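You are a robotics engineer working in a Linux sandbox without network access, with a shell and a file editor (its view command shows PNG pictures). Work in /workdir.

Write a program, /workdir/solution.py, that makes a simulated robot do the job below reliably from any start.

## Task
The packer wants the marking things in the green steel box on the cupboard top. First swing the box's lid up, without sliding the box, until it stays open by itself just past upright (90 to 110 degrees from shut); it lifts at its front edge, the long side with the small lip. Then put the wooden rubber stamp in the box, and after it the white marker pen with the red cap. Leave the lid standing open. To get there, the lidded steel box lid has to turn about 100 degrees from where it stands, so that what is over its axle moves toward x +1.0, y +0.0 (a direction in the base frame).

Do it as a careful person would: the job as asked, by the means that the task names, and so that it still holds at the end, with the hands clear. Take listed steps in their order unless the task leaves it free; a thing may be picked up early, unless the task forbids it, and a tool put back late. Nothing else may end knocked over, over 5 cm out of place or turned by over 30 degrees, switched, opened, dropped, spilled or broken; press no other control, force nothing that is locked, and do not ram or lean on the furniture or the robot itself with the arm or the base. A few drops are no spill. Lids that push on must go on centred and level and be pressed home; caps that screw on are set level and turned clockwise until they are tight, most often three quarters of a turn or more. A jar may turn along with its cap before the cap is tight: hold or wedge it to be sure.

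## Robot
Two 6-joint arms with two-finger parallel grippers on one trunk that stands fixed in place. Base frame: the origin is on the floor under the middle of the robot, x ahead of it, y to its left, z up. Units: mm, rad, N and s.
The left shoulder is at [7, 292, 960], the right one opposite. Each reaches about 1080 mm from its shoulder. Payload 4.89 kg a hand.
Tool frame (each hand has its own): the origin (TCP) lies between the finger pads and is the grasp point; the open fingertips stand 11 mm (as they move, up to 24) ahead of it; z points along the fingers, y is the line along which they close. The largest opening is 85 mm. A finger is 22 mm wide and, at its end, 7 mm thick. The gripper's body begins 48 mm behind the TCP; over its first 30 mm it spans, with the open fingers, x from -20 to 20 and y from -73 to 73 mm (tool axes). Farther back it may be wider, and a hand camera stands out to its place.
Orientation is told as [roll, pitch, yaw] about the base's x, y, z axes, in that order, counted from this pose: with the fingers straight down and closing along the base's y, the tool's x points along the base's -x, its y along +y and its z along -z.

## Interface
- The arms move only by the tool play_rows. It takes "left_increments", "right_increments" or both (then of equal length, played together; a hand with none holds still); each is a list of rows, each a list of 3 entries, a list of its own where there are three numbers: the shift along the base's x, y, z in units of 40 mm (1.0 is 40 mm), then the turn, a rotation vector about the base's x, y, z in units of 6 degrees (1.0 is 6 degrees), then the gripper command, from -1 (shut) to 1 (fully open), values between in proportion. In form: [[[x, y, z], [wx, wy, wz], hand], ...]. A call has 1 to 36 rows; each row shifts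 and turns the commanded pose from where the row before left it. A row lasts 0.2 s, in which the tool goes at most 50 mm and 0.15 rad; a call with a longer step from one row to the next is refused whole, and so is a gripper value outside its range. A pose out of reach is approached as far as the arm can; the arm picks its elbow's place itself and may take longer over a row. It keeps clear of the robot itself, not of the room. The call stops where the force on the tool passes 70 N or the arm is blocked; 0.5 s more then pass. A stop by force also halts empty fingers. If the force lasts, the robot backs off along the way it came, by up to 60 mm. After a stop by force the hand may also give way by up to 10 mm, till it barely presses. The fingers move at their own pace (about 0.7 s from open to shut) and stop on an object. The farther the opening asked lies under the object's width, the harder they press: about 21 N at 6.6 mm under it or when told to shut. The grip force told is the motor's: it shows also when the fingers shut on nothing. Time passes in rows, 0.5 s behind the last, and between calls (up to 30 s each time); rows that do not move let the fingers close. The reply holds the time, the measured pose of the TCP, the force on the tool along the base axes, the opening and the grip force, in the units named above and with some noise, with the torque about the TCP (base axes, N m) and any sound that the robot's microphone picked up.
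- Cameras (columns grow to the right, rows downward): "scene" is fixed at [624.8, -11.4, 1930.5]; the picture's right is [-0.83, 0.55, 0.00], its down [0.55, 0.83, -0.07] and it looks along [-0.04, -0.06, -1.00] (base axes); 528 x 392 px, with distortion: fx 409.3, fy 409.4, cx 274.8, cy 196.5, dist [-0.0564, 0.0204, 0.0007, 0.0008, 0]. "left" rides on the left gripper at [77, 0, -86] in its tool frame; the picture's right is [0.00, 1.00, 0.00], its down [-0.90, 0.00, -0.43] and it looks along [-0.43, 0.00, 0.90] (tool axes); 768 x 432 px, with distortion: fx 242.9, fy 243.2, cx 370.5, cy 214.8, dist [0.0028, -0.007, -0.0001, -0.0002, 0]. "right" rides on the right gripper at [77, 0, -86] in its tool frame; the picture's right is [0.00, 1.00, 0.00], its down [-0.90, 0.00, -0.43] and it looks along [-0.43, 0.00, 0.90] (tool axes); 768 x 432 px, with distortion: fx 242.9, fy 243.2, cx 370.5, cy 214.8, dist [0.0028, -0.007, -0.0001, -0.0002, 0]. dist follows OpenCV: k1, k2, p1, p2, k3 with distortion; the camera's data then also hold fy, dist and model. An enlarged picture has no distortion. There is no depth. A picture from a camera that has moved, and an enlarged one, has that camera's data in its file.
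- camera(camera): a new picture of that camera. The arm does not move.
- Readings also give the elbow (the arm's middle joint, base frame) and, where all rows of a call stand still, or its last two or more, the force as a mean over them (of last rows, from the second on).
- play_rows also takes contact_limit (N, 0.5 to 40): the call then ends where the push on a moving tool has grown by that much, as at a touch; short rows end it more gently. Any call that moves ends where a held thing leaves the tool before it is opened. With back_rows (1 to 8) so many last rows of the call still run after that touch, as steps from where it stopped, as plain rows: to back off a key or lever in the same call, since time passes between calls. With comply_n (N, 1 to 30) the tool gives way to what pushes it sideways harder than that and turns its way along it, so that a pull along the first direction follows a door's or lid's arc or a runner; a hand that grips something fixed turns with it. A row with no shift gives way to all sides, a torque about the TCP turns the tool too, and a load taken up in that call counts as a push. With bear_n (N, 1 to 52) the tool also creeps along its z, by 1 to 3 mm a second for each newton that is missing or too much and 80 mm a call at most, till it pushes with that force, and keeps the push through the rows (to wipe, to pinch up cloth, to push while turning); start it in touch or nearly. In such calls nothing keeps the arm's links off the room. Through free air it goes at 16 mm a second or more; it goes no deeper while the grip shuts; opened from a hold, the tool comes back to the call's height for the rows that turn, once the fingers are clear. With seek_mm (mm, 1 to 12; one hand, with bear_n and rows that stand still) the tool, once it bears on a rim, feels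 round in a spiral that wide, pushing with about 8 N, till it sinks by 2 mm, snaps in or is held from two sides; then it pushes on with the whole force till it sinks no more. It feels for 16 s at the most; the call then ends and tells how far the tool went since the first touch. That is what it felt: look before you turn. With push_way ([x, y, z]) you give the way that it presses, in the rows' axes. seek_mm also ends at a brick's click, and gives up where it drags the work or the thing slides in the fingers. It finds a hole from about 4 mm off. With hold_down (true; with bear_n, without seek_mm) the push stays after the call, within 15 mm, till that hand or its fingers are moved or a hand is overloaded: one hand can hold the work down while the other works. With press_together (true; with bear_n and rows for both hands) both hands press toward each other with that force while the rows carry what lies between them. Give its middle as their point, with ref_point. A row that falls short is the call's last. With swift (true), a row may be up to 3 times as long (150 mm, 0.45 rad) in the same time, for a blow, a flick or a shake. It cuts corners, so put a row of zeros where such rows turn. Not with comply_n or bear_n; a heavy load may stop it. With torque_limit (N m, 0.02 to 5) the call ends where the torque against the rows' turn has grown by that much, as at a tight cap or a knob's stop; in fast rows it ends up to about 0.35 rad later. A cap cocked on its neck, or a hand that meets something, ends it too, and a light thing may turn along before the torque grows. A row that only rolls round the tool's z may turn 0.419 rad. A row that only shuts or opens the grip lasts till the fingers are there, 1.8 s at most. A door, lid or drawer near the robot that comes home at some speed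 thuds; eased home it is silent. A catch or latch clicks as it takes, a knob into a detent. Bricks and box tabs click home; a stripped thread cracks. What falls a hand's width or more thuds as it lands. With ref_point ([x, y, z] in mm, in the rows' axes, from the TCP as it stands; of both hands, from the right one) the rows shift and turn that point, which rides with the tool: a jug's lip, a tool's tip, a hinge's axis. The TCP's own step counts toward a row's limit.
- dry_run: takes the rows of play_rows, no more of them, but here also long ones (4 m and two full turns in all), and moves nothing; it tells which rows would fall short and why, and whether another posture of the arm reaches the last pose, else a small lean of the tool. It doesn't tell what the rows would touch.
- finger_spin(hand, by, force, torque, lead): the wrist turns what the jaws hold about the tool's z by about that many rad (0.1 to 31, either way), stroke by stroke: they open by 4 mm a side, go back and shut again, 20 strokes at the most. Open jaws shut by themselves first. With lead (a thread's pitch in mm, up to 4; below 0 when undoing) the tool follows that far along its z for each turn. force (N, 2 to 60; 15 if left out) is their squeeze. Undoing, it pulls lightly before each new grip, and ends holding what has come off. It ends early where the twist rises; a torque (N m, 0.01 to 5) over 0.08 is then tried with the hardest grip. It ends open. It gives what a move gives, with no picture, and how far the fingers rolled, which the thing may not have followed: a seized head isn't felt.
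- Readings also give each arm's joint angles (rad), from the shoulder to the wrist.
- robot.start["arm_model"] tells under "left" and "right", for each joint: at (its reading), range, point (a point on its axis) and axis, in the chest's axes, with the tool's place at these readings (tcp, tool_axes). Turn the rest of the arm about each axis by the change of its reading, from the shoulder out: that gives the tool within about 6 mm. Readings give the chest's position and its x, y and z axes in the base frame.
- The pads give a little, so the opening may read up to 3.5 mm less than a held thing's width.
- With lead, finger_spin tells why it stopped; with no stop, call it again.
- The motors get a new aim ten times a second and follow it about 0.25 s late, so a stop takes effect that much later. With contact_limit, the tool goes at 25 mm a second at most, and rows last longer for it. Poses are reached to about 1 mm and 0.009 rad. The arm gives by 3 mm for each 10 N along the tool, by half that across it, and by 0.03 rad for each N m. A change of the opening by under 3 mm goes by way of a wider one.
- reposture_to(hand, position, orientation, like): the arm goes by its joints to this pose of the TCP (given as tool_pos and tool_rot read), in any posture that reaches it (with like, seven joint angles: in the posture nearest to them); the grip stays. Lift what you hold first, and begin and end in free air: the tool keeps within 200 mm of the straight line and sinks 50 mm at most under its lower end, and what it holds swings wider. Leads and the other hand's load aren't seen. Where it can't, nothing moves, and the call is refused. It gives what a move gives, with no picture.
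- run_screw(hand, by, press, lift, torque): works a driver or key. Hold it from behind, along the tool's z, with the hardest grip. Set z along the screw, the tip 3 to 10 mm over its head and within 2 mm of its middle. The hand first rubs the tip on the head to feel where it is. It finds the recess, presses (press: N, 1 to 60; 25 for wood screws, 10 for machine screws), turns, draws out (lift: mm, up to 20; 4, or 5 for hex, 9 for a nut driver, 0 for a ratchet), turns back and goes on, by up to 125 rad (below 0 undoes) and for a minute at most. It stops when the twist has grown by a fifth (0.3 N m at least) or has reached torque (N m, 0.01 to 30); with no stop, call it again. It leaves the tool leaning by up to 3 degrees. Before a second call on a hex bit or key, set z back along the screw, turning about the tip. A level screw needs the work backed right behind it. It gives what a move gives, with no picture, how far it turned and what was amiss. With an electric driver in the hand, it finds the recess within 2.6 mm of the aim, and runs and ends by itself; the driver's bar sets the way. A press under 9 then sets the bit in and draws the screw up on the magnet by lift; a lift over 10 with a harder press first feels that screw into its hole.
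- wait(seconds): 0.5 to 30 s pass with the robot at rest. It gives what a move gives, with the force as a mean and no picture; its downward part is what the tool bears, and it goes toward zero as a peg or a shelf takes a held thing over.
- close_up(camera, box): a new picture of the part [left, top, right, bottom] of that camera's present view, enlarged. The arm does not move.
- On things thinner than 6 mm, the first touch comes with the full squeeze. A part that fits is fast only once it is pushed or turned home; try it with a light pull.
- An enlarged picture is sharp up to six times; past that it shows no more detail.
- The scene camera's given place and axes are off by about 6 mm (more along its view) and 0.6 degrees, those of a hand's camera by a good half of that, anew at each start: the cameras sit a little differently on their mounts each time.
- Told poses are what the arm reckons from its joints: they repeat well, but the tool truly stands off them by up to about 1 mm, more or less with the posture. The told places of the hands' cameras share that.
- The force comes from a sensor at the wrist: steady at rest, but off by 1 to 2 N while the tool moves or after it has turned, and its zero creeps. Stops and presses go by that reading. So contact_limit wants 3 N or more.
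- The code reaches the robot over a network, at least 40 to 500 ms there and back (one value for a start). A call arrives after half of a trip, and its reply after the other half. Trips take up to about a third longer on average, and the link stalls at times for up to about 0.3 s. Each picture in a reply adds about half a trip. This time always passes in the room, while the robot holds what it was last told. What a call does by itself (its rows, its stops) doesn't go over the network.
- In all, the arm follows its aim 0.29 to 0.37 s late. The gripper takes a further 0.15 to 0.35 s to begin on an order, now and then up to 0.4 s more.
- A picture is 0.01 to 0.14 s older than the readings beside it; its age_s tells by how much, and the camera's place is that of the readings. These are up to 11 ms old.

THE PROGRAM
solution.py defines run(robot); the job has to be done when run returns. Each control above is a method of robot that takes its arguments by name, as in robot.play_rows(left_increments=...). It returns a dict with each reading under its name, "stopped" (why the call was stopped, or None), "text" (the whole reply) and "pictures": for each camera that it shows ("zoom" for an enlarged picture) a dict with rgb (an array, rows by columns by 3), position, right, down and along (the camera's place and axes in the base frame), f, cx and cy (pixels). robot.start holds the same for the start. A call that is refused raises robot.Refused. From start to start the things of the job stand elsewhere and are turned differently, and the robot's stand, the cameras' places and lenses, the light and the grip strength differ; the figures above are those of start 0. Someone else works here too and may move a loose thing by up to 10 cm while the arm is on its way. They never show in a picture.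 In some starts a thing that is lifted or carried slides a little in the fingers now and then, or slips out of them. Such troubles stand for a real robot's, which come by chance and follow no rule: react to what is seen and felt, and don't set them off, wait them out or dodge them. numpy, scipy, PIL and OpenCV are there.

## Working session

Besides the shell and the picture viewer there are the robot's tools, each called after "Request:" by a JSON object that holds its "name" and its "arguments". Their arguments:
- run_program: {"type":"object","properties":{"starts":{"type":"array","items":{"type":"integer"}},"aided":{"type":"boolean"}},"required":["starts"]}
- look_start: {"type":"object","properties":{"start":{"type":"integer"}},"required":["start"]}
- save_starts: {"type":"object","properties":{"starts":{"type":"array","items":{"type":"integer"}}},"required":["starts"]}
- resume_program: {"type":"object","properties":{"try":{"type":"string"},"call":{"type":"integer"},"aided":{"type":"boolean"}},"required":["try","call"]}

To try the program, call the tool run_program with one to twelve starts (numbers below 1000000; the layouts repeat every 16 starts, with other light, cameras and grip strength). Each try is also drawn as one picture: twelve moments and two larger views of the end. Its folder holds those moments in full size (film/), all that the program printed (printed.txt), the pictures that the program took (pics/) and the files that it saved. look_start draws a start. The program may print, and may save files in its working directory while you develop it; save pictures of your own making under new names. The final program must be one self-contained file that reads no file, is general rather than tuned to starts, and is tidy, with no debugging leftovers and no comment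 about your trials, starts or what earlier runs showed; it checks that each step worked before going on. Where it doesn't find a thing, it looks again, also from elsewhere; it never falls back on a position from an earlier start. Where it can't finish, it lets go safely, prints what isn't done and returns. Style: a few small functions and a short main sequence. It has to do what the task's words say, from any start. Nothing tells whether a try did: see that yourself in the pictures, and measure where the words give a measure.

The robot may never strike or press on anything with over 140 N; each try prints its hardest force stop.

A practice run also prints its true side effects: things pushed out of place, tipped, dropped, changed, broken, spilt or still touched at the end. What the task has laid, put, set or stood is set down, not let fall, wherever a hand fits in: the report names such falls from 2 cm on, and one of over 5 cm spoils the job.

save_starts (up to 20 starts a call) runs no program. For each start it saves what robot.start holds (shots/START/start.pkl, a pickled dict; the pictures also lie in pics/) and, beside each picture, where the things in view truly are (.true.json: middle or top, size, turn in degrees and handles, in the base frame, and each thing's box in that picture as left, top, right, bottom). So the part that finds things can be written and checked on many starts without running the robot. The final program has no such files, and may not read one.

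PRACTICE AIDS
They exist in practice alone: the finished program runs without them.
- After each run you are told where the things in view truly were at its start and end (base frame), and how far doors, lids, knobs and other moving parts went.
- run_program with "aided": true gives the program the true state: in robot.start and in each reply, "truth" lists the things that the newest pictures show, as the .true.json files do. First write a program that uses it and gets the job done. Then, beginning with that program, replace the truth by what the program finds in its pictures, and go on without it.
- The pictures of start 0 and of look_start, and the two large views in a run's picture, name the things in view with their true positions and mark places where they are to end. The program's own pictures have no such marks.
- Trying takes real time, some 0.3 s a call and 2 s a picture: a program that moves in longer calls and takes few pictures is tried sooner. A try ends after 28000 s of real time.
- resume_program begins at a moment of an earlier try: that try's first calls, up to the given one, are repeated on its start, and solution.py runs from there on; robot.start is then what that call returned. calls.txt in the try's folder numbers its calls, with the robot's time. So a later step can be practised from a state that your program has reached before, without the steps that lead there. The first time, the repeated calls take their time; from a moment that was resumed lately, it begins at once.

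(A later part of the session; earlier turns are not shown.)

Request:
{"name": "run_program", "arguments": {"starts": [200,201]}}

```text
start 200: the program ran to its end; ended at 188 s after 86 calls; force stops 0; side effects: none; picture: runs/049_start200/film.png
truly, at the start (base frame, mm): lidded steel box lid middle [798.0, -50.0, 926.0], turned to -0.0 degrees (shut 0.0, open 105.0); rubber stamp middle [957.0, -422.0, 889.0], turned -20.0 degrees; marker pen middle [800.0, 190.0, 859.0], turned 180.0 degrees
truly, at the end (base frame, mm): lidded steel box lid middle [930.0, -50.0, 984.0], turned to 105.0 degrees (shut 0.0, open 105.0); rubber stamp middle [819.0, -122.0, 893.0], turned -20.0 degrees; cash box top [800.0, -50.0, 854.0], turned -90.0 degrees; marker pen middle [801.0, -12.0, 863.0], turned 134.0 degrees
truly, parts that move: lidded steel box lid turns from 0 (shut) to 105 (open) degrees: -0 at the start, -0 to 105 on the way, 105 at the end; kitchen scale tare button slides from 0 (shut) to 2 (open) mm: -0 at the start, -0 to -0 on the way, -0 at the end; right packing cupboard door turns from 0 (shut) to 108 (open) degrees: 0 at the start, 0 to 0 on the way, 0 at the end; left packing cupboard door turns from 0 (shut) to 108 (open) degrees: 0 at the start, 0 to 0 on the way, 0 at the end; spray bottle trigger turns from 0 (shut) to 20 (open) degrees: -0 at the start, -0 to -0 on the way, -0 at the end
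Done: find the box
Done: open the lid
Done: put the stamp in the box
Done: put the marker in the box
Done: check the result

start 201: the program ran to its end; ended at 188 s after 88 calls; force stops 0; side effects: none; picture: runs/049_start201/film.png
truly, at the start (base frame, mm): lidded steel box lid middle [798.0, 0.0, 926.0], turned to -0.0 degrees (shut 0.0, open 105.0); rubber stamp middle [837.0, -178.0, 889.0], turned 159.0 degrees; marker pen middle [800.0, 240.0, 859.0], turned 180.0 degrees
truly, at the end (base frame, mm): lidded steel box lid middle [930.0, 0.0, 984.0], turned to 105.0 degrees (shut 0.0, open 105.0); rubber stamp middle [819.0, -73.0, 893.0], turned 159.0 degrees; cash box top [800.0, 0.0, 854.0], turned -90.0 degrees; marker pen middle [802.0, 54.0, 863.0], turned -137.0 degrees
truly, parts that move: lidded steel box lid turns from 0 (shut) to 105 (open) degrees: -0 at the start, -0 to 105 on the way, 105 at the end; kitchen scale tare button slides from 0 (shut) to 2 (open) mm: -0 at the start, -0 to -0 on the way, -0 at the end; spray bottle trigger turns from 0 (shut) to 20 (open) degrees: -0 at the start, -0 to -0 on the way, -0 at the end; right packing cupboard door turns from 0 (shut) to 108 (open) degrees: 0 at the start, 0 to 0 on the way, 0 at the end; left packing cupboard door turns from 0 (shut) to 108 (open) degrees: 0 at the start, 0 to 0 on the way, 0 at the end
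Done: find the box
Done: open the lid
Done: put the stamp in the box
Done: put the marker in the box
Done: check the result
```

View /workdir/runs/049_start200/film.png

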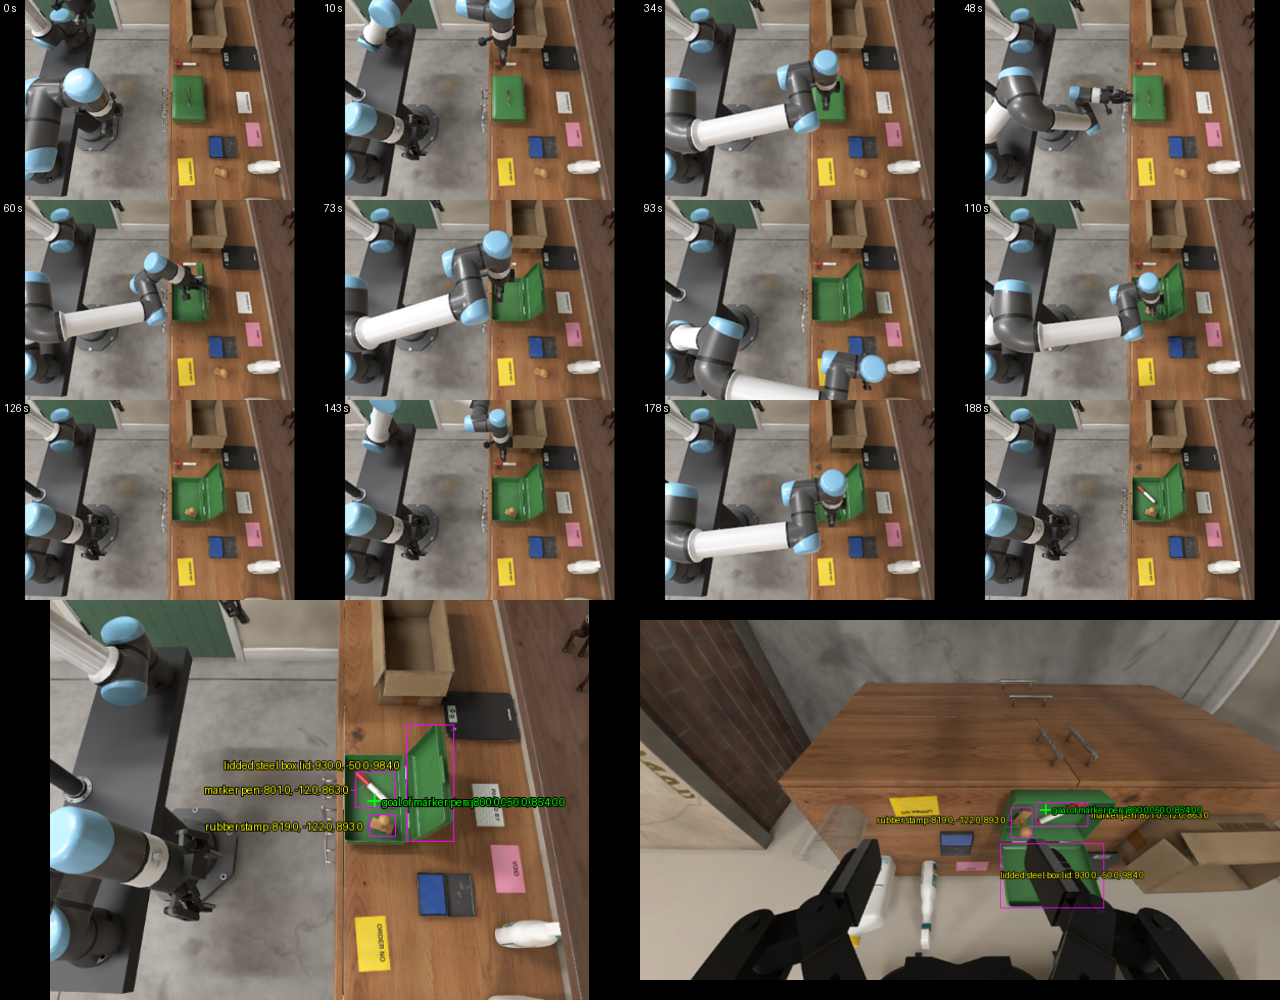

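Request:
{"name": "run_program", "arguments": {"starts": [202,203,204,205,206,207,208,209,210,211,212,213]}}

```text
start 202: the program ran to its end; ended at 184 s after 86 calls; force stops 0; side effects: none; picture: runs/050_start202/film.png
truly, at the start (base frame, mm): lidded steel box lid middle [748.0, -50.0, 926.0], turned to -0.0 degrees (shut 0.0, open 105.0); rubber stamp middle [714.0, -259.0, 889.0], turned 167.0 degrees; marker pen middle [750.0, 190.0, 859.0], turned -180.0 degrees
truly, at the end (base frame, mm): lidded steel box lid middle [880.0, -50.0, 984.0], turned to 105.0 degrees (shut 0.0, open 105.0); rubber stamp middle [770.0, -120.0, 893.0], turned 166.0 degrees; cash box top [750.0, -50.0, 854.0], turned -90.0 degrees; marker pen middle [754.0, 2.0, 863.0], turned -137.0 degrees; order card middle [738.0, -420.0, 851.0], turned -86.0 degrees
truly, parts that move: lidded steel box lid turns from 0 (shut) to 105 (open) degrees: -0 at the start, -0 to 105 on the way, 105 at the end; kitchen scale tare button slides from 0 (shut) to 2 (open) mm: -0 at the start, -0 to -0 on the way, -0 at the end; spray bottle trigger turns from 0 (shut) to 20 (open) degrees: -0 at the start, -0 to -0 on the way, -0 at the end; right packing cupboard door turns from 0 (shut) to 108 (open) degrees: 0 at the start, 0 to 0 on the way, 0 at the end; left packing cupboard door turns from 0 (shut) to 108 (open) degrees: 0 at the start, 0 to 0 on the way, 0 at the end
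Done: find the box
Done: open the lid
Done: put the stamp in the box
Done: put the marker in the box
Done: check the result

start 203: the program ran to its end; ended at 225 s after 86 calls; force stops 0; side effects: none; picture: runs/050_start203/film.png
truly, at the start (base frame, mm): lidded steel box lid middle [798.0, 0.0, 926.0], turned to -0.0 degrees (shut 0.0, open 105.0); rubber stamp middle [834.0, -274.0, 889.0], turned -153.0 degrees; marker pen middle [800.0, 240.0, 859.0], turned 180.0 degrees
truly, at the end (base frame, mm): lidded steel box lid middle [930.0, 0.0, 984.0], turned to 105.0 degrees (shut 0.0, open 105.0); rubber stamp middle [817.0, -71.0, 893.0], turned -153.0 degrees; cash box top [800.0, 0.0, 854.0], turned -90.0 degrees; marker pen middle [801.0, 51.0, 863.0], turned -136.0 degrees
truly, parts that move: lidded steel box lid turns from 0 (shut) to 105 (open) degrees: -0 at the start, -0 to 105 on the way, 105 at the end; kitchen scale tare button slides from 0 (shut) to 2 (open) mm: -0 at the start, -0 to -0 on the way, -0 at the end; right packing cupboard door turns from 0 (shut) to 108 (open) degrees: 0 at the start, 0 to 0 on the way, 0 at the end; left packing cupboard door turns from 0 (shut) to 108 (open) degrees: 0 at the start, 0 to 0 on the way, 0 at the end; spray bottle trigger turns from 0 (shut) to 20 (open) degrees: -0 at the start, -0 to -0 on the way, -0 at the end
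Done: find the box
Done: open the lid
Done: put the stamp in the box
Done: put the marker in the box
Done: check the result

start 204: the program ran to its end; ended at 179 s after 86 calls; force stops 0; side effects: none; picture: runs/050_start204/film.png
truly, at the start (base frame, mm): lidded steel box lid middle [798.0, 0.0, 926.0], turned to -0.0 degrees (shut 0.0, open 105.0); rubber stamp middle [943.0, -392.0, 889.0], turned -174.0 degrees; marker pen middle [800.0, 240.0, 859.0], turned 180.0 degrees
truly, at the end (base frame, mm): lidded steel box lid middle [930.0, 0.0, 984.0], turned to 105.0 degrees (shut 0.0, open 105.0); rubber stamp middle [819.0, -70.0, 893.0], turned -172.0 degrees; cash box top [800.0, 0.0, 854.0], turned -90.0 degrees; marker pen middle [800.0, 53.0, 863.0], turned -137.0 degrees
truly, parts that move: lidded steel box lid turns from 0 (shut) to 105 (open) degrees: -0 at the start, -0 to 105 on the way, 105 at the end; kitchen scale tare button slides from 0 (shut) to 2 (open) mm: -0 at the start, -0 to -0 on the way, -0 at the end; right packing cupboard door turns from 0 (shut) to 108 (open) degrees: 0 at the start, 0 to 0 on the way, 0 at the end; spray bottle trigger turns from 0 (shut) to 20 (open) degrees: -0 at the start, -0 to -0 on the way, -0 at the end; left packing cupboard door turns from 0 (shut) to 108 (open) degrees: 0 at the start, 0 to 0 on the way, 0 at the end
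Done: find the box
Done: open the lid
Done: put the stamp in the box
Done: put the marker in the box
Done: check the result

start 205: the program ran to its end; ended at 225 s after 108 calls; force stops 0; side effects: none; picture: runs/050_start205/film.png
truly, at the start (base frame, mm): lidded steel box lid middle [748.0, 0.0, 926.0], turned to -0.0 degrees (shut 0.0, open 105.0); rubber stamp middle [945.0, -142.0, 889.0], turned -5.0 degrees; marker pen middle [750.0, 240.0, 859.0], turned 180.0 degrees
truly, at the end (base frame, mm): lidded steel box lid middle [880.0, 0.0, 984.0], turned to 105.0 degrees (shut 0.0, open 105.0); rubber stamp middle [769.0, -71.0, 893.0], turned -5.0 degrees; cash box top [750.0, 0.0, 854.0], turned -90.0 degrees; marker pen middle [750.0, 57.0, 863.0], turned -134.0 degrees; order card middle [738.0, -370.0, 851.0], turned -86.0 degrees
truly, parts that move: lidded steel box lid turns from 0 (shut) to 105 (open) degrees: -0 at the start, -0 to 105 on the way, 105 at the end; kitchen scale tare button slides from 0 (shut) to 2 (open) mm: -0 at the start, -0 to -0 on the way, -0 at the end; spray bottle trigger turns from 0 (shut) to 20 (open) degrees: -0 at the start, -0 to -0 on the way, -0 at the end; right packing cupboard door turns from 0 (shut) to 108 (open) degrees: 0 at the start, 0 to 0 on the way, 0 at the end; left packing cupboard door turns from 0 (shut) to 108 (open) degrees: 0 at the start, 0 to 0 on the way, 0 at the end
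Done: find the box
Done: open the lid
Done: put the stamp in the box
Done: put the marker in the box
Done: check the result

start 206: the program ran to its end; ended at 207 s after 88 calls; force stops 0; side effects: none; picture: runs/050_start206/film.png
truly, at the start (base frame, mm): lidded steel box lid middle [748.0, 0.0, 926.0], turned to -0.0 degrees (shut 0.0, open 105.0); rubber stamp middle [831.0, -377.0, 889.0], turned -50.0 degrees; marker pen middle [750.0, 240.0, 859.0], turned -180.0 degrees
truly, at the end (base frame, mm): lidded steel box lid middle [880.0, 0.0, 984.0], turned to 105.0 degrees (shut 0.0, open 105.0); rubber stamp middle [768.0, -59.0, 893.0], turned -50.0 degrees; cash box top [750.0, 0.0, 854.0], turned -90.0 degrees; marker pen middle [750.0, 53.0, 863.0], turned -137.0 degrees; order card middle [738.0, -370.0, 851.0], turned -86.0 degrees
truly, parts that move: lidded steel box lid turns from 0 (shut) to 105 (open) degrees: -0 at the start, -0 to 105 on the way, 105 at the end; kitchen scale tare button slides from 0 (shut) to 2 (open) mm: -0 at the start, -0 to -0 on the way, -0 at the end; right packing cupboard door turns from 0 (shut) to 108 (open) degrees: 0 at the start, 0 to 0 on the way, 0 at the end; spray bottle trigger turns from 0 (shut) to 20 (open) degrees: -0 at the start, -0 to -0 on the way, -0 at the end; left packing cupboard door turns from 0 (shut) to 108 (open) degrees: 0 at the start, 0 to 0 on the way, 0 at the end
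Done: find the box
Done: open the lid
Done: put the stamp in the box
Done: put the marker in the box
Done: check the result

start 207: the program ran to its end; ended at 193 s after 86 calls; force stops 0; side effects: none; picture: runs/050_start207/film.png
truly, at the start (base frame, mm): lidded steel box lid middle [748.0, -50.0, 926.0], turned to -0.0 degrees (shut 0.0, open 105.0); rubber stamp middle [822.0, -419.0, 889.0], turned 147.0 degrees; marker pen middle [750.0, 190.0, 859.0], turned 180.0 degrees
truly, at the end (base frame, mm): lidded steel box lid middle [880.0, -50.0, 984.0], turned to 105.0 degrees (shut 0.0, open 105.0); rubber stamp middle [770.0, -119.0, 893.0], turned 147.0 degrees; cash box top [750.0, -50.0, 854.0], turned -90.0 degrees; marker pen middle [753.0, 2.0, 863.0], turned -137.0 degrees; order card middle [738.0, -420.0, 851.0], turned -86.0 degrees
truly, parts that move: lidded steel box lid turns from 0 (shut) to 105 (open) degrees: -0 at the start, -0 to 105 on the way, 105 at the end; kitchen scale tare button slides from 0 (shut) to 2 (open) mm: -0 at the start, -0 to -0 on the way, -0 at the end; right packing cupboard door turns from 0 (shut) to 108 (open) degrees: 0 at the start, 0 to 0 on the way, 0 at the end; left packing cupboard door turns from 0 (shut) to 108 (open) degrees: 0 at the start, 0 to 0 on the way, 0 at the end
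Done: find the box
Done: open the lid
Done: put the stamp in the box
Done: put the marker in the box
Done: check the result

start 208: the program ran to its end; ended at 196 s after 86 calls; force stops 0; side effects: none; picture: runs/050_start208/film.png
truly, at the start (base frame, mm): lidded steel box lid middle [798.0, -50.0, 926.0], turned to -0.0 degrees (shut 0.0, open 105.0); rubber stamp middle [853.0, -327.0, 889.0], turned -103.0 degrees; marker pen middle [800.0, 190.0, 859.0], turned -180.0 degrees
truly, at the end (base frame, mm): lidded steel box lid middle [930.0, -50.0, 984.0], turned to 105.0 degrees (shut 0.0, open 105.0); rubber stamp middle [820.0, -112.0, 893.0], turned -103.0 degrees; cash box top [800.0, -50.0, 854.0], turned -90.0 degrees; marker pen middle [802.0, 2.0, 863.0], turned -136.0 degrees
truly, parts that move: lidded steel box lid turns from 0 (shut) to 105 (open) degrees: -0 at the start, -0 to 105 on the way, 105 at the end; kitchen scale tare button slides from 0 (shut) to 2 (open) mm: -0 at the start, -0 to -0 on the way, -0 at the end; right packing cupboard door turns from 0 (shut) to 108 (open) degrees: 0 at the start, 0 to 0 on the way, 0 at the end; left packing cupboard door turns from 0 (shut) to 108 (open) degrees: 0 at the start, 0 to 0 on the way, 0 at the end
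Done: find the box
Done: open the lid
Done: put the stamp in the box
Done: put the marker in the box
Done: check the result

start 209: the program ran to its end; ended at 216 s after 86 calls; force stops 0; side effects: none; picture: runs/050_start209/film.png
truly, at the start (base frame, mm): lidded steel box lid middle [798.0, 0.0, 926.0], turned to -0.0 degrees (shut 0.0, open 105.0); rubber stamp middle [764.0, -188.0, 889.0], turned -176.0 degrees; marker pen middle [800.0, 240.0, 859.0], turned 180.0 degrees
truly, at the end (base frame, mm): lidded steel box lid middle [930.0, 0.0, 984.0], turned to 105.0 degrees (shut 0.0, open 105.0); rubber stamp middle [819.0, -71.0, 893.0], turned -176.0 degrees; cash box top [800.0, 0.0, 854.0], turned -90.0 degrees; marker pen middle [801.0, 53.0, 863.0], turned -136.0 degrees
truly, parts that move: lidded steel box lid turns from 0 (shut) to 105 (open) degrees: -0 at the start, -0 to 105 on the way, 105 at the end; kitchen scale tare button slides from 0 (shut) to 2 (open) mm: -0 at the start, -0 to -0 on the way, -0 at the end; right packing cupboard door turns from 0 (shut) to 108 (open) degrees: 0 at the start, 0 to 0 on the way, 0 at the end; left packing cupboard door turns from 0 (shut) to 108 (open) degrees: 0 at the start, 0 to 0 on the way, 0 at the end; spray bottle trigger turns from 0 (shut) to 20 (open) degrees: -0 at the start, -0 to -0 on the way, -0 at the end
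Done: find the box
Done: open the lid
Done: put the stamp in the box
Done: put the marker in the box
Done: check the result

start 210: the program ran to its end; ended at 209 s after 86 calls; force stops 0; side effects: none; picture: runs/050_start210/film.png
truly, at the start (base frame, mm): lidded steel box lid middle [798.0, -50.0, 926.0], turned to -0.0 degrees (shut 0.0, open 105.0); rubber stamp middle [865.0, -329.0, 889.0], turned -92.0 degrees; marker pen middle [800.0, 190.0, 859.0], turned 180.0 degrees
truly, at the end (base frame, mm): lidded steel box lid middle [930.0, -50.0, 984.0], turned to 105.0 degrees (shut 0.0, open 105.0); rubber stamp middle [819.0, -111.0, 893.0], turned -92.0 degrees; cash box top [800.0, -50.0, 854.0], turned -90.0 degrees; marker pen middle [801.0, 1.0, 863.0], turned -137.0 degrees
truly, parts that move: lidded steel box lid turns from 0 (shut) to 105 (open) degrees: -0 at the start, -0 to 105 on the way, 105 at the end; kitchen scale tare button slides from 0 (shut) to 2 (open) mm: -0 at the start, -0 to -0 on the way, -0 at the end; right packing cupboard door turns from 0 (shut) to 108 (open) degrees: 0 at the start, 0 to 0 on the way, 0 at the end; left packing cupboard door turns from 0 (shut) to 108 (open) degrees: 0 at the start, 0 to 0 on the way, 0 at the end
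Done: find the box
Done: open the lid
Done: put the stamp in the box
Done: put the marker in the box
Done: check the result

start 211: the program ran to its end; ended at 201 s after 89 calls; force stops 0; side effects: none; picture: runs/050_start211/film.png
truly, at the start (base frame, mm): lidded steel box lid middle [848.0, 50.0, 926.0], turned to -0.0 degrees (shut 0.0, open 105.0); rubber stamp middle [826.0, -153.0, 889.0], turned -157.0 degrees; marker pen middle [850.0, 290.0, 859.0], turned -180.0 degrees
truly, at the end (base frame, mm): lidded steel box lid middle [980.0, 50.0, 984.0], turned to 105.0 degrees (shut 0.0, open 105.0); rubber stamp middle [818.0, -32.0, 893.0], turned 173.0 degrees; cash box top [850.0, 50.0, 854.0], turned -90.0 degrees; marker pen middle [851.0, 102.0, 863.0], turned -136.0 degrees
truly, parts that move: lidded steel box lid turns from 0 (shut) to 105 (open) degrees: -0 at the start, -0 to 105 on the way, 105 at the end; kitchen scale tare button slides from 0 (shut) to 2 (open) mm: -0 at the start, -0 to -0 on the way, -0 at the end; right packing cupboard door turns from 0 (shut) to 108 (open) degrees: 0 at the start, 0 to 0 on the way, 0 at the end; left packing cupboard door turns from 0 (shut) to 108 (open) degrees: 0 at the start, 0 to 0 on the way, 0 at the end
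Done: find the box
Done: open the lid
Done: put the stamp in the box
Done: put the marker in the box
Done: check the result

start 212: the program ran to its end; ended at 194 s after 85 calls; force stops 0; side effects: none; picture: runs/050_start212/film.png
truly, at the start (base frame, mm): lidded steel box lid middle [848.0, -50.0, 926.0], turned to -0.0 degrees (shut 0.0, open 105.0); rubber stamp middle [820.0, -281.0, 889.0], turned -64.0 degrees; marker pen middle [850.0, 190.0, 859.0], turned 180.0 degrees
truly, at the end (base frame, mm): lidded steel box lid middle [980.0, -50.0, 984.0], turned to 105.0 degrees (shut 0.0, open 105.0); rubber stamp middle [850.0, -112.0, 893.0], turned -64.0 degrees; cash box top [850.0, -50.0, 854.0], turned -90.0 degrees; marker pen middle [863.0, -14.0, 863.0], turned 133.0 degrees
truly, parts that move: lidded steel box lid turns from 0 (shut) to 105 (open) degrees: -0 at the start, -0 to 105 on the way, 105 at the end; kitchen scale tare button slides from 0 (shut) to 2 (open) mm: -0 at the start, -0 to -0 on the way, -0 at the end; right packing cupboard door turns from 0 (shut) to 108 (open) degrees: 0 at the start, 0 to 0 on the way, 0 at the end; left packing cupboard door turns from 0 (shut) to 108 (open) degrees: 0 at the start, 0 to 0 on the way, 0 at the end
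Done: find the box
Done: open the lid
Done: put the stamp in the box
Done: put the marker in the box
Done: check the result

start 213: the program ran to its end; ended at 191 s after 89 calls; force stops 0; side effects: none; picture: runs/050_start213/film.png
truly, at the start (base frame, mm): lidded steel box lid middle [748.0, 50.0, 926.0], turned to -0.0 degrees (shut 0.0, open 105.0); rubber stamp middle [802.0, -155.0, 889.0], turned 35.0 degrees; marker pen middle [750.0, 290.0, 859.0], turned 180.0 degrees
truly, at the end (base frame, mm): lidded steel box lid middle [880.0, 50.0, 984.0], turned to 105.0 degrees (shut 0.0, open 105.0); rubber stamp middle [770.0, -23.0, 893.0], turned 35.0 degrees; cash box top [750.0, 50.0, 854.0], turned -90.0 degrees; marker pen middle [749.0, 105.0, 863.0], turned -136.0 degrees; order card middle [738.0, -320.0, 851.0], turned -86.0 degrees; measuring jug middle [778.0, -530.0, 922.0], turned -90.0 degrees
truly, parts that move: lidded steel box lid turns from 0 (shut) to 105 (open) degrees: -0 at the start, -0 to 105 on the way, 105 at the end; kitchen scale tare button slides from 0 (shut) to 2 (open) mm: -0 at the start, -0 to -0 on the way, -0 at the end; right packing cupboard door turns from 0 (shut) to 108 (open) degrees: 0 at the start, 0 to 0 on the way, 0 at the end; spray bottle trigger turns from 0 (shut) to 20 (open) degrees: -0 at the start, -0 to -0 on the way, -0 at the end; left packing cupboard door turns from 0 (shut) to 108 (open) degrees: 0 at the start, 0 to 0 on the way, 0 at the end
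Done: find the box
Done: open the lid
Done: put the stamp in the box
Done: put the marker in the box
Done: check the result
```

Request:
{"name": "run_program", "arguments": {"starts": [214,215,1302,2519,3844,4771,5090,6413,7336,8127,9258,10461]}}

```text
start 214: the program ran to its end; ended at 307 s after 133 calls; force stops 0; side effects: none; picture: runs/051_start214/film.png
truly, at the start (base frame, mm): lidded steel box lid middle [798.0, 0.0, 926.0], turned to -0.0 degrees (shut 0.0, open 105.0); rubber stamp middle [936.0, -45.0, 889.0], turned -114.0 degrees; marker pen middle [800.0, 240.0, 859.0], turned 180.0 degrees
truly, at the end (base frame, mm): lidded steel box lid middle [930.0, 0.0, 984.0], turned to 105.0 degrees (shut 0.0, open 105.0); rubber stamp middle [821.0, -65.0, 893.0], turned -136.0 degrees; cash box top [800.0, 0.0, 854.0], turned -90.0 degrees; marker pen middle [801.0, 50.0, 863.0], turned -137.0 degrees
truly, parts that move: lidded steel box lid turns from 0 (shut) to 105 (open) degrees: -0 at the start, -0 to 105 on the way, 105 at the end; kitchen scale tare button slides from 0 (shut) to 2 (open) mm: -0 at the start, -0 to -0 on the way, -0 at the end; spray bottle trigger turns from 0 (shut) to 20 (open) degrees: -0 at the start, -0 to -0 on the way, -0 at the end; right packing cupboard door turns from 0 (shut) to 108 (open) degrees: 0 at the start, 0 to 0 on the way, 0 at the end; left packing cupboard door turns from 0 (shut) to 108 (open) degrees: 0 at the start, 0 to 0 on the way, 0 at the end
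Done: find the box
The rubber stamp slipped from the fingers; looking for it.
Done: open the lid
Done: put the stamp in the box
Done: put the marker in the box
Done: check the result

start 215: the program ran to its end; ended at 204 s after 89 calls; force stops 0; side effects: none; picture: runs/051_start215/film.png
truly, at the start (base frame, mm): lidded steel box lid middle [848.0, 0.0, 926.0], turned to -0.0 degrees (shut 0.0, open 105.0); rubber stamp middle [949.0, -431.0, 889.0], turned -180.0 degrees; marker pen middle [850.0, 240.0, 859.0], turned 180.0 degrees
truly, at the end (base frame, mm): lidded steel box lid middle [980.0, 0.0, 984.0], turned to 105.0 degrees (shut 0.0, open 105.0); rubber stamp middle [861.0, -80.0, 893.0], turned -180.0 degrees; cash box top [850.0, 0.0, 854.0], turned -90.0 degrees; marker pen middle [849.0, 60.0, 863.0], turned 150.0 degrees
truly, parts that move: lidded steel box lid turns from 0 (shut) to 105 (open) degrees: -0 at the start, -0 to 105 on the way, 105 at the end; kitchen scale tare button slides from 0 (shut) to 2 (open) mm: -0 at the start, -0 to -0 on the way, -0 at the end; spray bottle trigger turns from 0 (shut) to 20 (open) degrees: -0 at the start, -0 to -0 on the way, -0 at the end; right packing cupboard door turns from 0 (shut) to 108 (open) degrees: 0 at the start, 0 to 0 on the way, 0 at the end; left packing cupboard door turns from 0 (shut) to 108 (open) degrees: 0 at the start, 0 to 0 on the way, 0 at the end
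Done: find the box
Done: open the lid
Done: put the stamp in the box
Done: put the marker in the box
Done: check the result

start 1302: the program ran to its end; ended at 229 s after 108 calls; force stops 0; side effects: none; picture: runs/051_start1302/film.png
truly, at the start (base frame, mm): lidded steel box lid middle [798.0, 0.0, 926.0], turned to -0.0 degrees (shut 0.0, open 105.0); rubber stamp middle [936.0, -45.0, 889.0], turned -114.0 degrees; marker pen middle [800.0, 240.0, 859.0], turned -180.0 degrees
truly, at the end (base frame, mm): lidded steel box lid middle [930.0, 0.0, 984.0], turned to 105.0 degrees (shut 0.0, open 105.0); rubber stamp middle [820.0, -59.0, 893.0], turned -114.0 degrees; cash box top [800.0, 0.0, 854.0], turned -90.0 degrees; marker pen middle [800.0, 55.0, 863.0], turned -135.0 degrees
truly, parts that move: lidded steel box lid turns from 0 (shut) to 105 (open) degrees: -0 at the start, -0 to 105 on the way, 105 at the end; kitchen scale tare button slides from 0 (shut) to 2 (open) mm: -0 at the start, -0 to -0 on the way, -0 at the end; right packing cupboard door turns from 0 (shut) to 108 (open) degrees: 0 at the start, 0 to 0 on the way, 0 at the end; spray bottle trigger turns from 0 (shut) to 20 (open) degrees: -0 at the start, -0 to -0 on the way, -0 at the end; left packing cupboard door turns from 0 (shut) to 108 (open) degrees: 0 at the start, 0 to 0 on the way, 0 at the end
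Done: find the box
Done: open the lid
Done: put the stamp in the box
Done: put the marker in the box
Done: check the result

start 2519: the program ran to its end; ended at 213 s after 100 calls; force stops 0; side effects: none; picture: runs/051_start2519/film.png
truly, at the start (base frame, mm): lidded steel box lid middle [848.0, 0.0, 926.0], turned to -0.0 degrees (shut 0.0, open 105.0); rubber stamp middle [949.0, -431.0, 889.0], turned -180.0 degrees; marker pen middle [850.0, 240.0, 859.0], turned 180.0 degrees
truly, at the end (base frame, mm): lidded steel box lid middle [980.0, 0.0, 984.0], turned to 105.0 degrees (shut 0.0, open 105.0); rubber stamp middle [871.0, -79.0, 893.0], turned 177.0 degrees; cash box top [850.0, 0.0, 854.0], turned -90.0 degrees; marker pen middle [843.0, 39.0, 863.0], turned 135.0 degrees
truly, parts that move: lidded steel box lid turns from 0 (shut) to 105 (open) degrees: -0 at the start, -0 to 105 on the way, 105 at the end; kitchen scale tare button slides from 0 (shut) to 2 (open) mm: -0 at the start, -0 to -0 on the way, -0 at the end; right packing cupboard door turns from 0 (shut) to 108 (open) degrees: 0 at the start, 0 to 0 on the way, 0 at the end; spray bottle trigger turns from 0 (shut) to 20 (open) degrees: -0 at the start, -0 to -0 on the way, -0 at the end; left packing cupboard door turns from 0 (shut) to 108 (open) degrees: 0 at the start, 0 to 0 on the way, 0 at the end
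Done: find the box
Done: open the lid
The rubber stamp slipped from the fingers; looking for it.
Done: put the stamp in the box
Done: put the marker in the box
Done: check the result

start 3844: the program ran to its end; ended at 176 s after 85 calls; force stops 0; side effects: none; picture: runs/051_start3844/film.png
truly, at the start (base frame, mm): lidded steel box lid middle [848.0, -50.0, 926.0], turned to -0.0 degrees (shut 0.0, open 105.0); rubber stamp middle [820.0, -281.0, 889.0], turned -64.0 degrees; marker pen middle [850.0, 190.0, 859.0], turned -180.0 degrees
truly, at the end (base frame, mm): lidded steel box lid middle [980.0, -50.0, 984.0], turned to 105.0 degrees (shut 0.0, open 105.0); rubber stamp middle [851.0, -110.0, 893.0], turned -64.0 degrees; cash box top [850.0, -50.0, 854.0], turned -90.0 degrees; marker pen middle [864.0, -12.0, 863.0], turned 134.0 degrees
truly, parts that move: lidded steel box lid turns from 0 (shut) to 105 (open) degrees: -0 at the start, -0 to 105 on the way, 105 at the end; kitchen scale tare button slides from 0 (shut) to 2 (open) mm: -0 at the start, -0 to -0 on the way, -0 at the end; right packing cupboard door turns from 0 (shut) to 108 (open) degrees: 0 at the start, 0 to 0 on the way, 0 at the end; left packing cupboard door turns from 0 (shut) to 108 (open) degrees: 0 at the start, 0 to 0 on the way, 0 at the end
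Done: find the box
Done: open the lid
Done: put the stamp in the box
Done: put the marker in the box
Done: check the result

start 4771: the program ran to its end; ended at 219 s after 90 calls; force stops 0; side effects: none; picture: runs/051_start4771/film.png
truly, at the start (base frame, mm): lidded steel box lid middle [848.0, 50.0, 926.0], turned to -0.0 degrees (shut 0.0, open 105.0); rubber stamp middle [826.0, -153.0, 889.0], turned -157.0 degrees; marker pen middle [850.0, 290.0, 859.0], turned -180.0 degrees
truly, at the end (base frame, mm): lidded steel box lid middle [980.0, 50.0, 984.0], turned to 105.0 degrees (shut 0.0, open 105.0); rubber stamp middle [820.0, -29.0, 893.0], turned 8.0 degrees; cash box top [850.0, 50.0, 854.0], turned -90.0 degrees; marker pen middle [849.0, 101.0, 863.0], turned -136.0 degrees
truly, parts that move: lidded steel box lid turns from 0 (shut) to 105 (open) degrees: -0 at the start, -0 to 105 on the way, 105 at the end; kitchen scale tare button slides from 0 (shut) to 2 (open) mm: -0 at the start, -0 to -0 on the way, -0 at the end; right packing cupboard door turns from 0 (shut) to 108 (open) degrees: 0 at the start, 0 to 0 on the way, 0 at the end; left packing cupboard door turns from 0 (shut) to 108 (open) degrees: 0 at the start, 0 to 0 on the way, 0 at the end
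Done: find the box
Done: open the lid
Done: put the stamp in the box
Done: put the marker in the box
Done: check the result

start 5090: the program ran to its end; ended at 185 s after 86 calls; force stops 0; side effects: none; picture: runs/051_start5090/film.png
truly, at the start (base frame, mm): lidded steel box lid middle [798.0, -50.0, 926.0], turned to -0.0 degrees (shut 0.0, open 105.0); rubber stamp middle [865.0, -329.0, 889.0], turned -92.0 degrees; marker pen middle [800.0, 190.0, 859.0], turned 180.0 degrees
truly, at the end (base frame, mm): lidded steel box lid middle [930.0, -50.0, 984.0], turned to 105.0 degrees (shut 0.0, open 105.0); rubber stamp middle [818.0, -109.0, 893.0], turned -92.0 degrees; cash box top [800.0, -50.0, 854.0], turned -90.0 degrees; marker pen middle [800.0, 4.0, 863.0], turned -136.0 degrees
truly, parts that move: lidded steel box lid turns from 0 (shut) to 105 (open) degrees: -0 at the start, -0 to 105 on the way, 105 at the end; kitchen scale tare button slides from 0 (shut) to 2 (open) mm: -0 at the start, -0 to -0 on the way, -0 at the end; right packing cupboard door turns from 0 (shut) to 108 (open) degrees: 0 at the start, 0 to 0 on the way, 0 at the end; left packing cupboard door turns from 0 (shut) to 108 (open) degrees: 0 at the start, 0 to 0 on the way, 0 at the end
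Done: find the box
Done: open the lid
Done: put the stamp in the box
Done: put the marker in the box
Done: check the result

start 6413: the program ran to its end; ended at 247 s after 107 calls; force stops 0; side effects: none; picture: runs/051_start6413/film.png
truly, at the start (base frame, mm): lidded steel box lid middle [748.0, 0.0, 926.0], turned to -0.0 degrees (shut 0.0, open 105.0); rubber stamp middle [945.0, -142.0, 889.0], turned -5.0 degrees; marker pen middle [750.0, 240.0, 859.0], turned 180.0 degrees
truly, at the end (base frame, mm): lidded steel box lid middle [880.0, 0.0, 984.0], turned to 105.0 degrees (shut 0.0, open 105.0); rubber stamp middle [772.0, -73.0, 893.0], turned -5.0 degrees; cash box top [750.0, 0.0, 854.0], turned -90.0 degrees; marker pen middle [749.0, 54.0, 863.0], turned -136.0 degrees; order card middle [738.0, -370.0, 851.0], turned -86.0 degrees
truly, parts that move: lidded steel box lid turns from 0 (shut) to 105 (open) degrees: -0 at the start, -0 to 105 on the way, 105 at the end; kitchen scale tare button slides from 0 (shut) to 2 (open) mm: -0 at the start, -0 to -0 on the way, -0 at the end; spray bottle trigger turns from 0 (shut) to 20 (open) degrees: -0 at the start, -0 to -0 on the way, -0 at the end; right packing cupboard door turns from 0 (shut) to 108 (open) degrees: 0 at the start, 0 to 0 on the way, 0 at the end; left packing cupboard door turns from 0 (shut) to 108 (open) degrees: 0 at the start, 0 to 0 on the way, 0 at the end
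Done: find the box
Done: open the lid
Done: put the stamp in the box
Done: put the marker in the box
Done: check the result

start 7336: the program ran to its end; ended at 184 s after 87 calls; force stops 0; side effects: none; picture: runs/051_start7336/film.png
truly, at the start (base frame, mm): lidded steel box lid middle [798.0, -50.0, 926.0], turned to -0.0 degrees (shut 0.0, open 105.0); rubber stamp middle [957.0, -422.0, 889.0], turned -20.0 degrees; marker pen middle [800.0, 190.0, 859.0], turned -180.0 degrees
truly, at the end (base frame, mm): lidded steel box lid middle [930.0, -50.0, 984.0], turned to 105.0 degrees (shut 0.0, open 105.0); rubber stamp middle [819.0, -119.0, 893.0], turned -20.0 degrees; cash box top [800.0, -50.0, 854.0], turned -90.0 degrees; marker pen middle [800.0, 2.0, 863.0], turned -137.0 degrees
truly, parts that move: lidded steel box lid turns from 0 (shut) to 105 (open) degrees: -0 at the start, -0 to 105 on the way, 105 at the end; kitchen scale tare button slides from 0 (shut) to 2 (open) mm: -0 at the start, -0 to -0 on the way, -0 at the end; spray bottle trigger turns from 0 (shut) to 20 (open) degrees: -0 at the start, -0 to -0 on the way, -0 at the end; right packing cupboard door turns from 0 (shut) to 108 (open) degrees: 0 at the start, 0 to 0 on the way, 0 at the end; left packing cupboard door turns from 0 (shut) to 108 (open) degrees: 0 at the start, 0 to 0 on the way, 0 at the end
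Done: find the box
Done: open the lid
Done: put the stamp in the box
Done: put the marker in the box
Done: check the result

start 8127: the program ran to its end; ended at 181 s after 85 calls; force stops 0; side effects: none; picture: runs/051_start8127/film.png
truly, at the start (base frame, mm): lidded steel box lid middle [748.0, -50.0, 926.0], turned to -0.0 degrees (shut 0.0, open 105.0); rubber stamp middle [822.0, -419.0, 889.0], turned 147.0 degrees; marker pen middle [750.0, 190.0, 859.0], turned 180.0 degrees
truly, at the end (base frame, mm): lidded steel box lid middle [880.0, -50.0, 984.0], turned to 105.0 degrees (shut 0.0, open 105.0); rubber stamp middle [769.0, -119.0, 893.0], turned 148.0 degrees; cash box top [750.0, -50.0, 854.0], turned -90.0 degrees; marker pen middle [753.0, 5.0, 863.0], turned -136.0 degrees; order card middle [738.0, -420.0, 851.0], turned -86.0 degrees
truly, parts that move: lidded steel box lid turns from 0 (shut) to 105 (open) degrees: -0 at the start, -0 to 105 on the way, 105 at the end; kitchen scale tare button slides from 0 (shut) to 2 (open) mm: -0 at the start, -0 to -0 on the way, -0 at the end; right packing cupboard door turns from 0 (shut) to 108 (open) degrees: 0 at the start, 0 to 0 on the way, 0 at the end; left packing cupboard door turns from 0 (shut) to 108 (open) degrees: 0 at the start, 0 to 0 on the way, 0 at the end
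Done: find the box
Done: open the lid
Done: put the stamp in the box
Done: put the marker in the box
Done: check the result

start 9258: the program ran to its end; ended at 179 s after 86 calls; force stops 0; side effects: none; picture: runs/051_start9258/film.png
truly, at the start (base frame, mm): lidded steel box lid middle [748.0, -50.0, 926.0], turned to -0.0 degrees (shut 0.0, open 105.0); rubber stamp middle [714.0, -259.0, 889.0], turned 166.0 degrees; marker pen middle [750.0, 190.0, 859.0], turned 180.0 degrees
truly, at the end (base frame, mm): lidded steel box lid middle [880.0, -50.0, 984.0], turned to 105.0 degrees (shut 0.0, open 105.0); rubber stamp middle [768.0, -121.0, 893.0], turned 166.0 degrees; cash box top [750.0, -50.0, 854.0], turned -90.0 degrees; marker pen middle [750.0, 1.0, 863.0], turned -137.0 degrees; order card middle [738.0, -420.0, 851.0], turned -86.0 degrees
truly, parts that move: lidded steel box lid turns from 0 (shut) to 105 (open) degrees: -0 at the start, -0 to 105 on the way, 105 at the end; kitchen scale tare button slides from 0 (shut) to 2 (open) mm: -0 at the start, -0 to -0 on the way, -0 at the end; spray bottle trigger turns from 0 (shut) to 20 (open) degrees: -0 at the start, -0 to -0 on the way, -0 at the end; right packing cupboard door turns from 0 (shut) to 108 (open) degrees: 0 at the start, 0 to 0 on the way, 0 at the end; left packing cupboard door turns from 0 (shut) to 108 (open) degrees: 0 at the start, 0 to 0 on the way, 0 at the end
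Done: find the box
Done: open the lid
Done: put the stamp in the box
Done: put the marker in the box
Done: check the result

start 10461: the program ran to its end; ended at 231 s after 105 calls; force stops 0; side effects: none; picture: runs/051_start10461/film.png
truly, at the start (base frame, mm): lidded steel box lid middle [748.0, 0.0, 926.0], turned to -0.0 degrees (shut 0.0, open 105.0); rubber stamp middle [945.0, -142.0, 889.0], turned -5.0 degrees; marker pen middle [750.0, 240.0, 859.0], turned 180.0 degrees
truly, at the end (base frame, mm): lidded steel box lid middle [880.0, 0.0, 984.0], turned to 105.0 degrees (shut 0.0, open 105.0); rubber stamp middle [768.0, -70.0, 893.0], turned -5.0 degrees; cash box top [750.0, 0.0, 854.0], turned -90.0 degrees; marker pen middle [748.0, 54.0, 863.0], turned -135.0 degrees; order card middle [738.0, -370.0, 851.0], turned -86.0 degrees
truly, parts that move: lidded steel box lid turns from 0 (shut) to 105 (open) degrees: -0 at the start, -0 to 105 on the way, 105 at the end; kitchen scale tare button slides from 0 (shut) to 2 (open) mm: -0 at the start, -0 to -0 on the way, -0 at the end; spray bottle trigger turns from 0 (shut) to 20 (open) degrees: -0 at the start, -0 to -0 on the way, -0 at the end; right packing cupboard door turns from 0 (shut) to 108 (open) degrees: 0 at the start, 0 to 0 on the way, 0 at the end; left packing cupboard door turns from 0 (shut) to 108 (open) degrees: 0 at the start, 0 to 0 on the way, 0 at the end
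Done: find the box
Done: open the lid
Done: put the stamp in the box
Done: put the marker in the box
Done: check the result
```

```bash
cd /workdir; cmp solution.py dev/main.py && cmp solution.py runs/051_start214/solution.py && cmp solution.py runs/049_start200/solution.py && echo "same file in all unaided tries"; grep -l slipped runs/049_*/printed.txt runs/05[01]_*/printed.txt; grep -L "Done: check the result" runs/049_*/printed.txt runs/05[01]_*/printed.txt; ls -d runs/049_* runs/05[01]_* | wc -l; grep -n "#" solution.py | grep -v -- "-----" | cut -c1-170; tail -32 solution.py
```

```text
same file in all unaided tries
runs/051_start214/printed.txt
runs/051_start2519/printed.txt
26
19:DOWN = np.diag([-1.0, 1.0, -1.0, 1.0])  # the tool with its fingers straight down
20:CAMERA = np.array([77.0, 0.0, -86.0])  # a hand camera's place in the tool frame
21:WORKTOP = 850.0  # first guess of the cupboard's height; the box's fit measures it
22:AREA = np.array([[-115, -750], [355, 750]])  # the part of the top that is searched, from the box
23:STANDOFF = 80.0  # length of the guarded last stretch to a grasp
24:SURE = 0.21  # match score from which a thing counts as seen
25:CRAMPED = 1000.0  # cost of a grip from which the fingers are unlikely to fit in
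99:        # Complex numbers: the size tells how clear an edge is, the angle is twice its normal's.
172:    LIP_EDGE, RIM = np.array([[-177, 0, 2.3], [-171, 0, 0.6]])  # from the hinge, with the lid shut
265:        ledge = (x < -75) & (abs(y) < 150)  # in front of the box, too narrow for a thing to lie on
282:        # Bits of outline, each a point, a direction and how far from the point it runs.
537:        doubtful = votes <= (axes[2] < 90)  # low down, shade can mislead one view
539:        solid &= ndimage.binary_dilation(standing, np.ones((9, 9, 1)))  # clutter stands, and may overhang a little
597:                if radius > 15.8:  # only fingertips and the things may come down to the top
            return
    raise NotDone("the lid did not stay open")


def put_in_box(bench, thing):
    bring(bench, thing, bench.box.holds, bench.box_spots)


def final_check(bench):
    box = bench.box
    bench.locate(bench.stamp)
    seen = box.fit(bench.look_twice(box.state[:3], 400), with_lid=True)
    if not (seen and box.is_open() and box.holds(bench.stamp)):
        raise NotDone("the last look does not show the lid open and the stamp in the box")


def run(robot):
    bench = Bench(robot)
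    steps = [("find the box", bench.explore),
             ("open the lid", lambda: open_lid(bench)),
             ("put the stamp in the box", lambda: put_in_box(bench, bench.stamp)),
             ("put the marker in the box", lambda: put_in_box(bench, bench.marker)),
             ("check the result", lambda: final_check(bench))]
    try:
        while steps:
            steps[0][1]()
            print("Done:", steps.pop(0)[0])
    except (NotDone, robot.Refused) as reason:
        print(f"Stopped, as {reason}. Not done:", "; ".join(name for name, _ in steps))
    for arm in bench.arms:
        let_go(bench, arm)
        arm.park()
```

View /workdir/runs/051_start214/film.png

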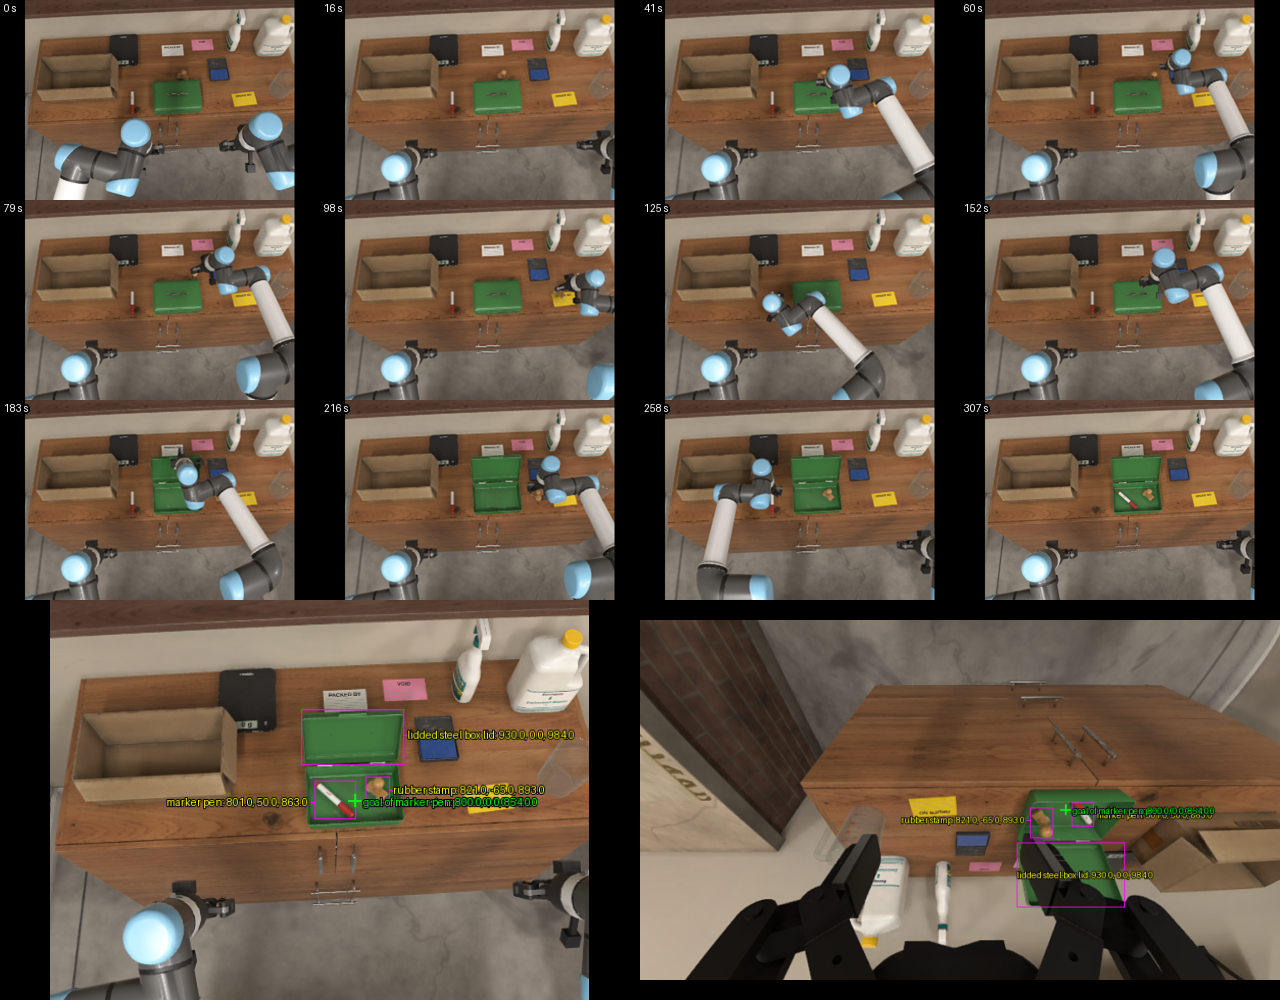

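View /workdir/runs/051_start2519/film.png

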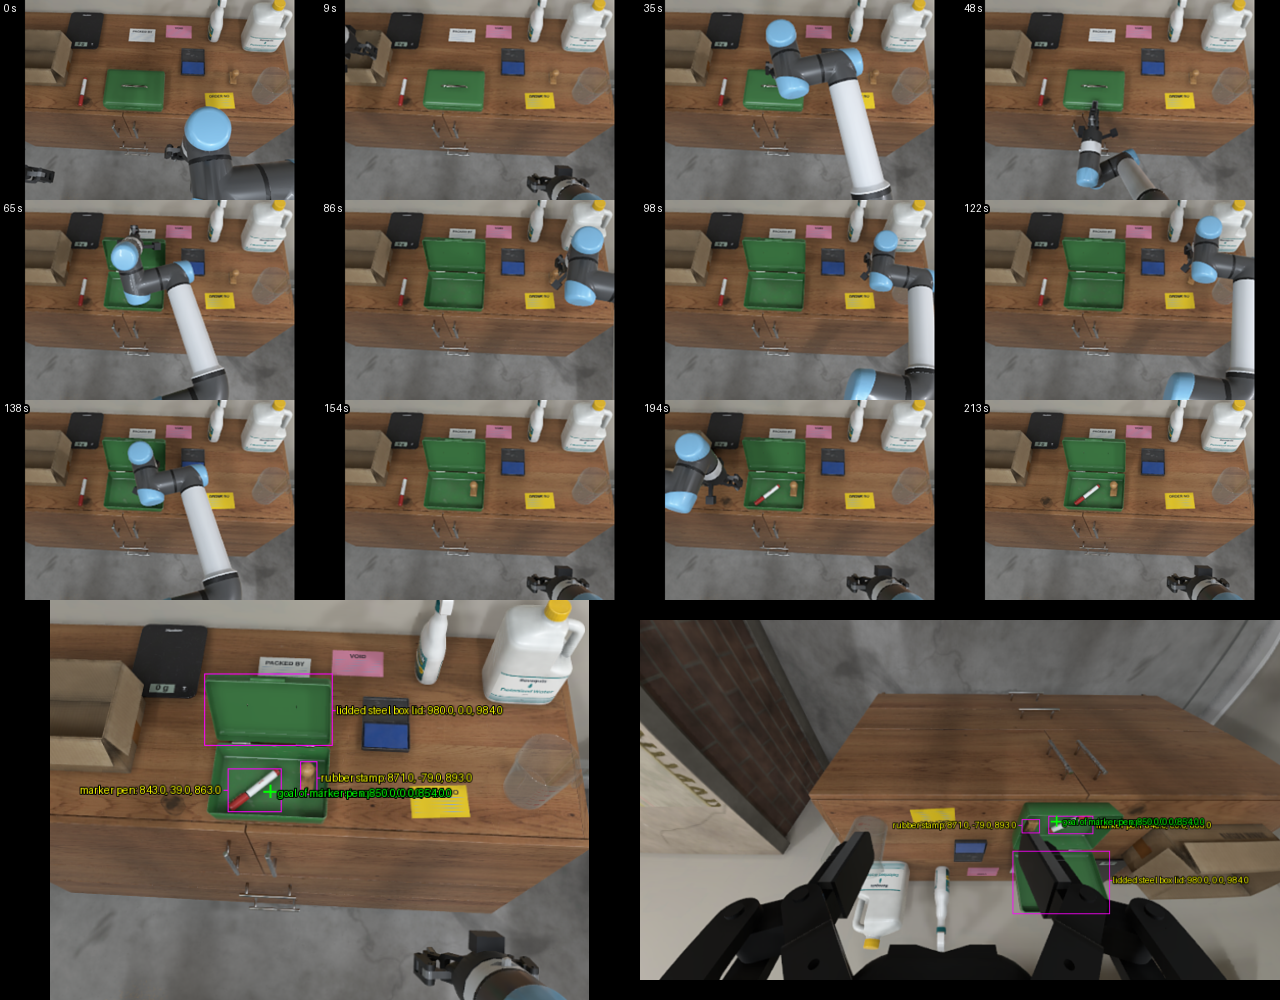

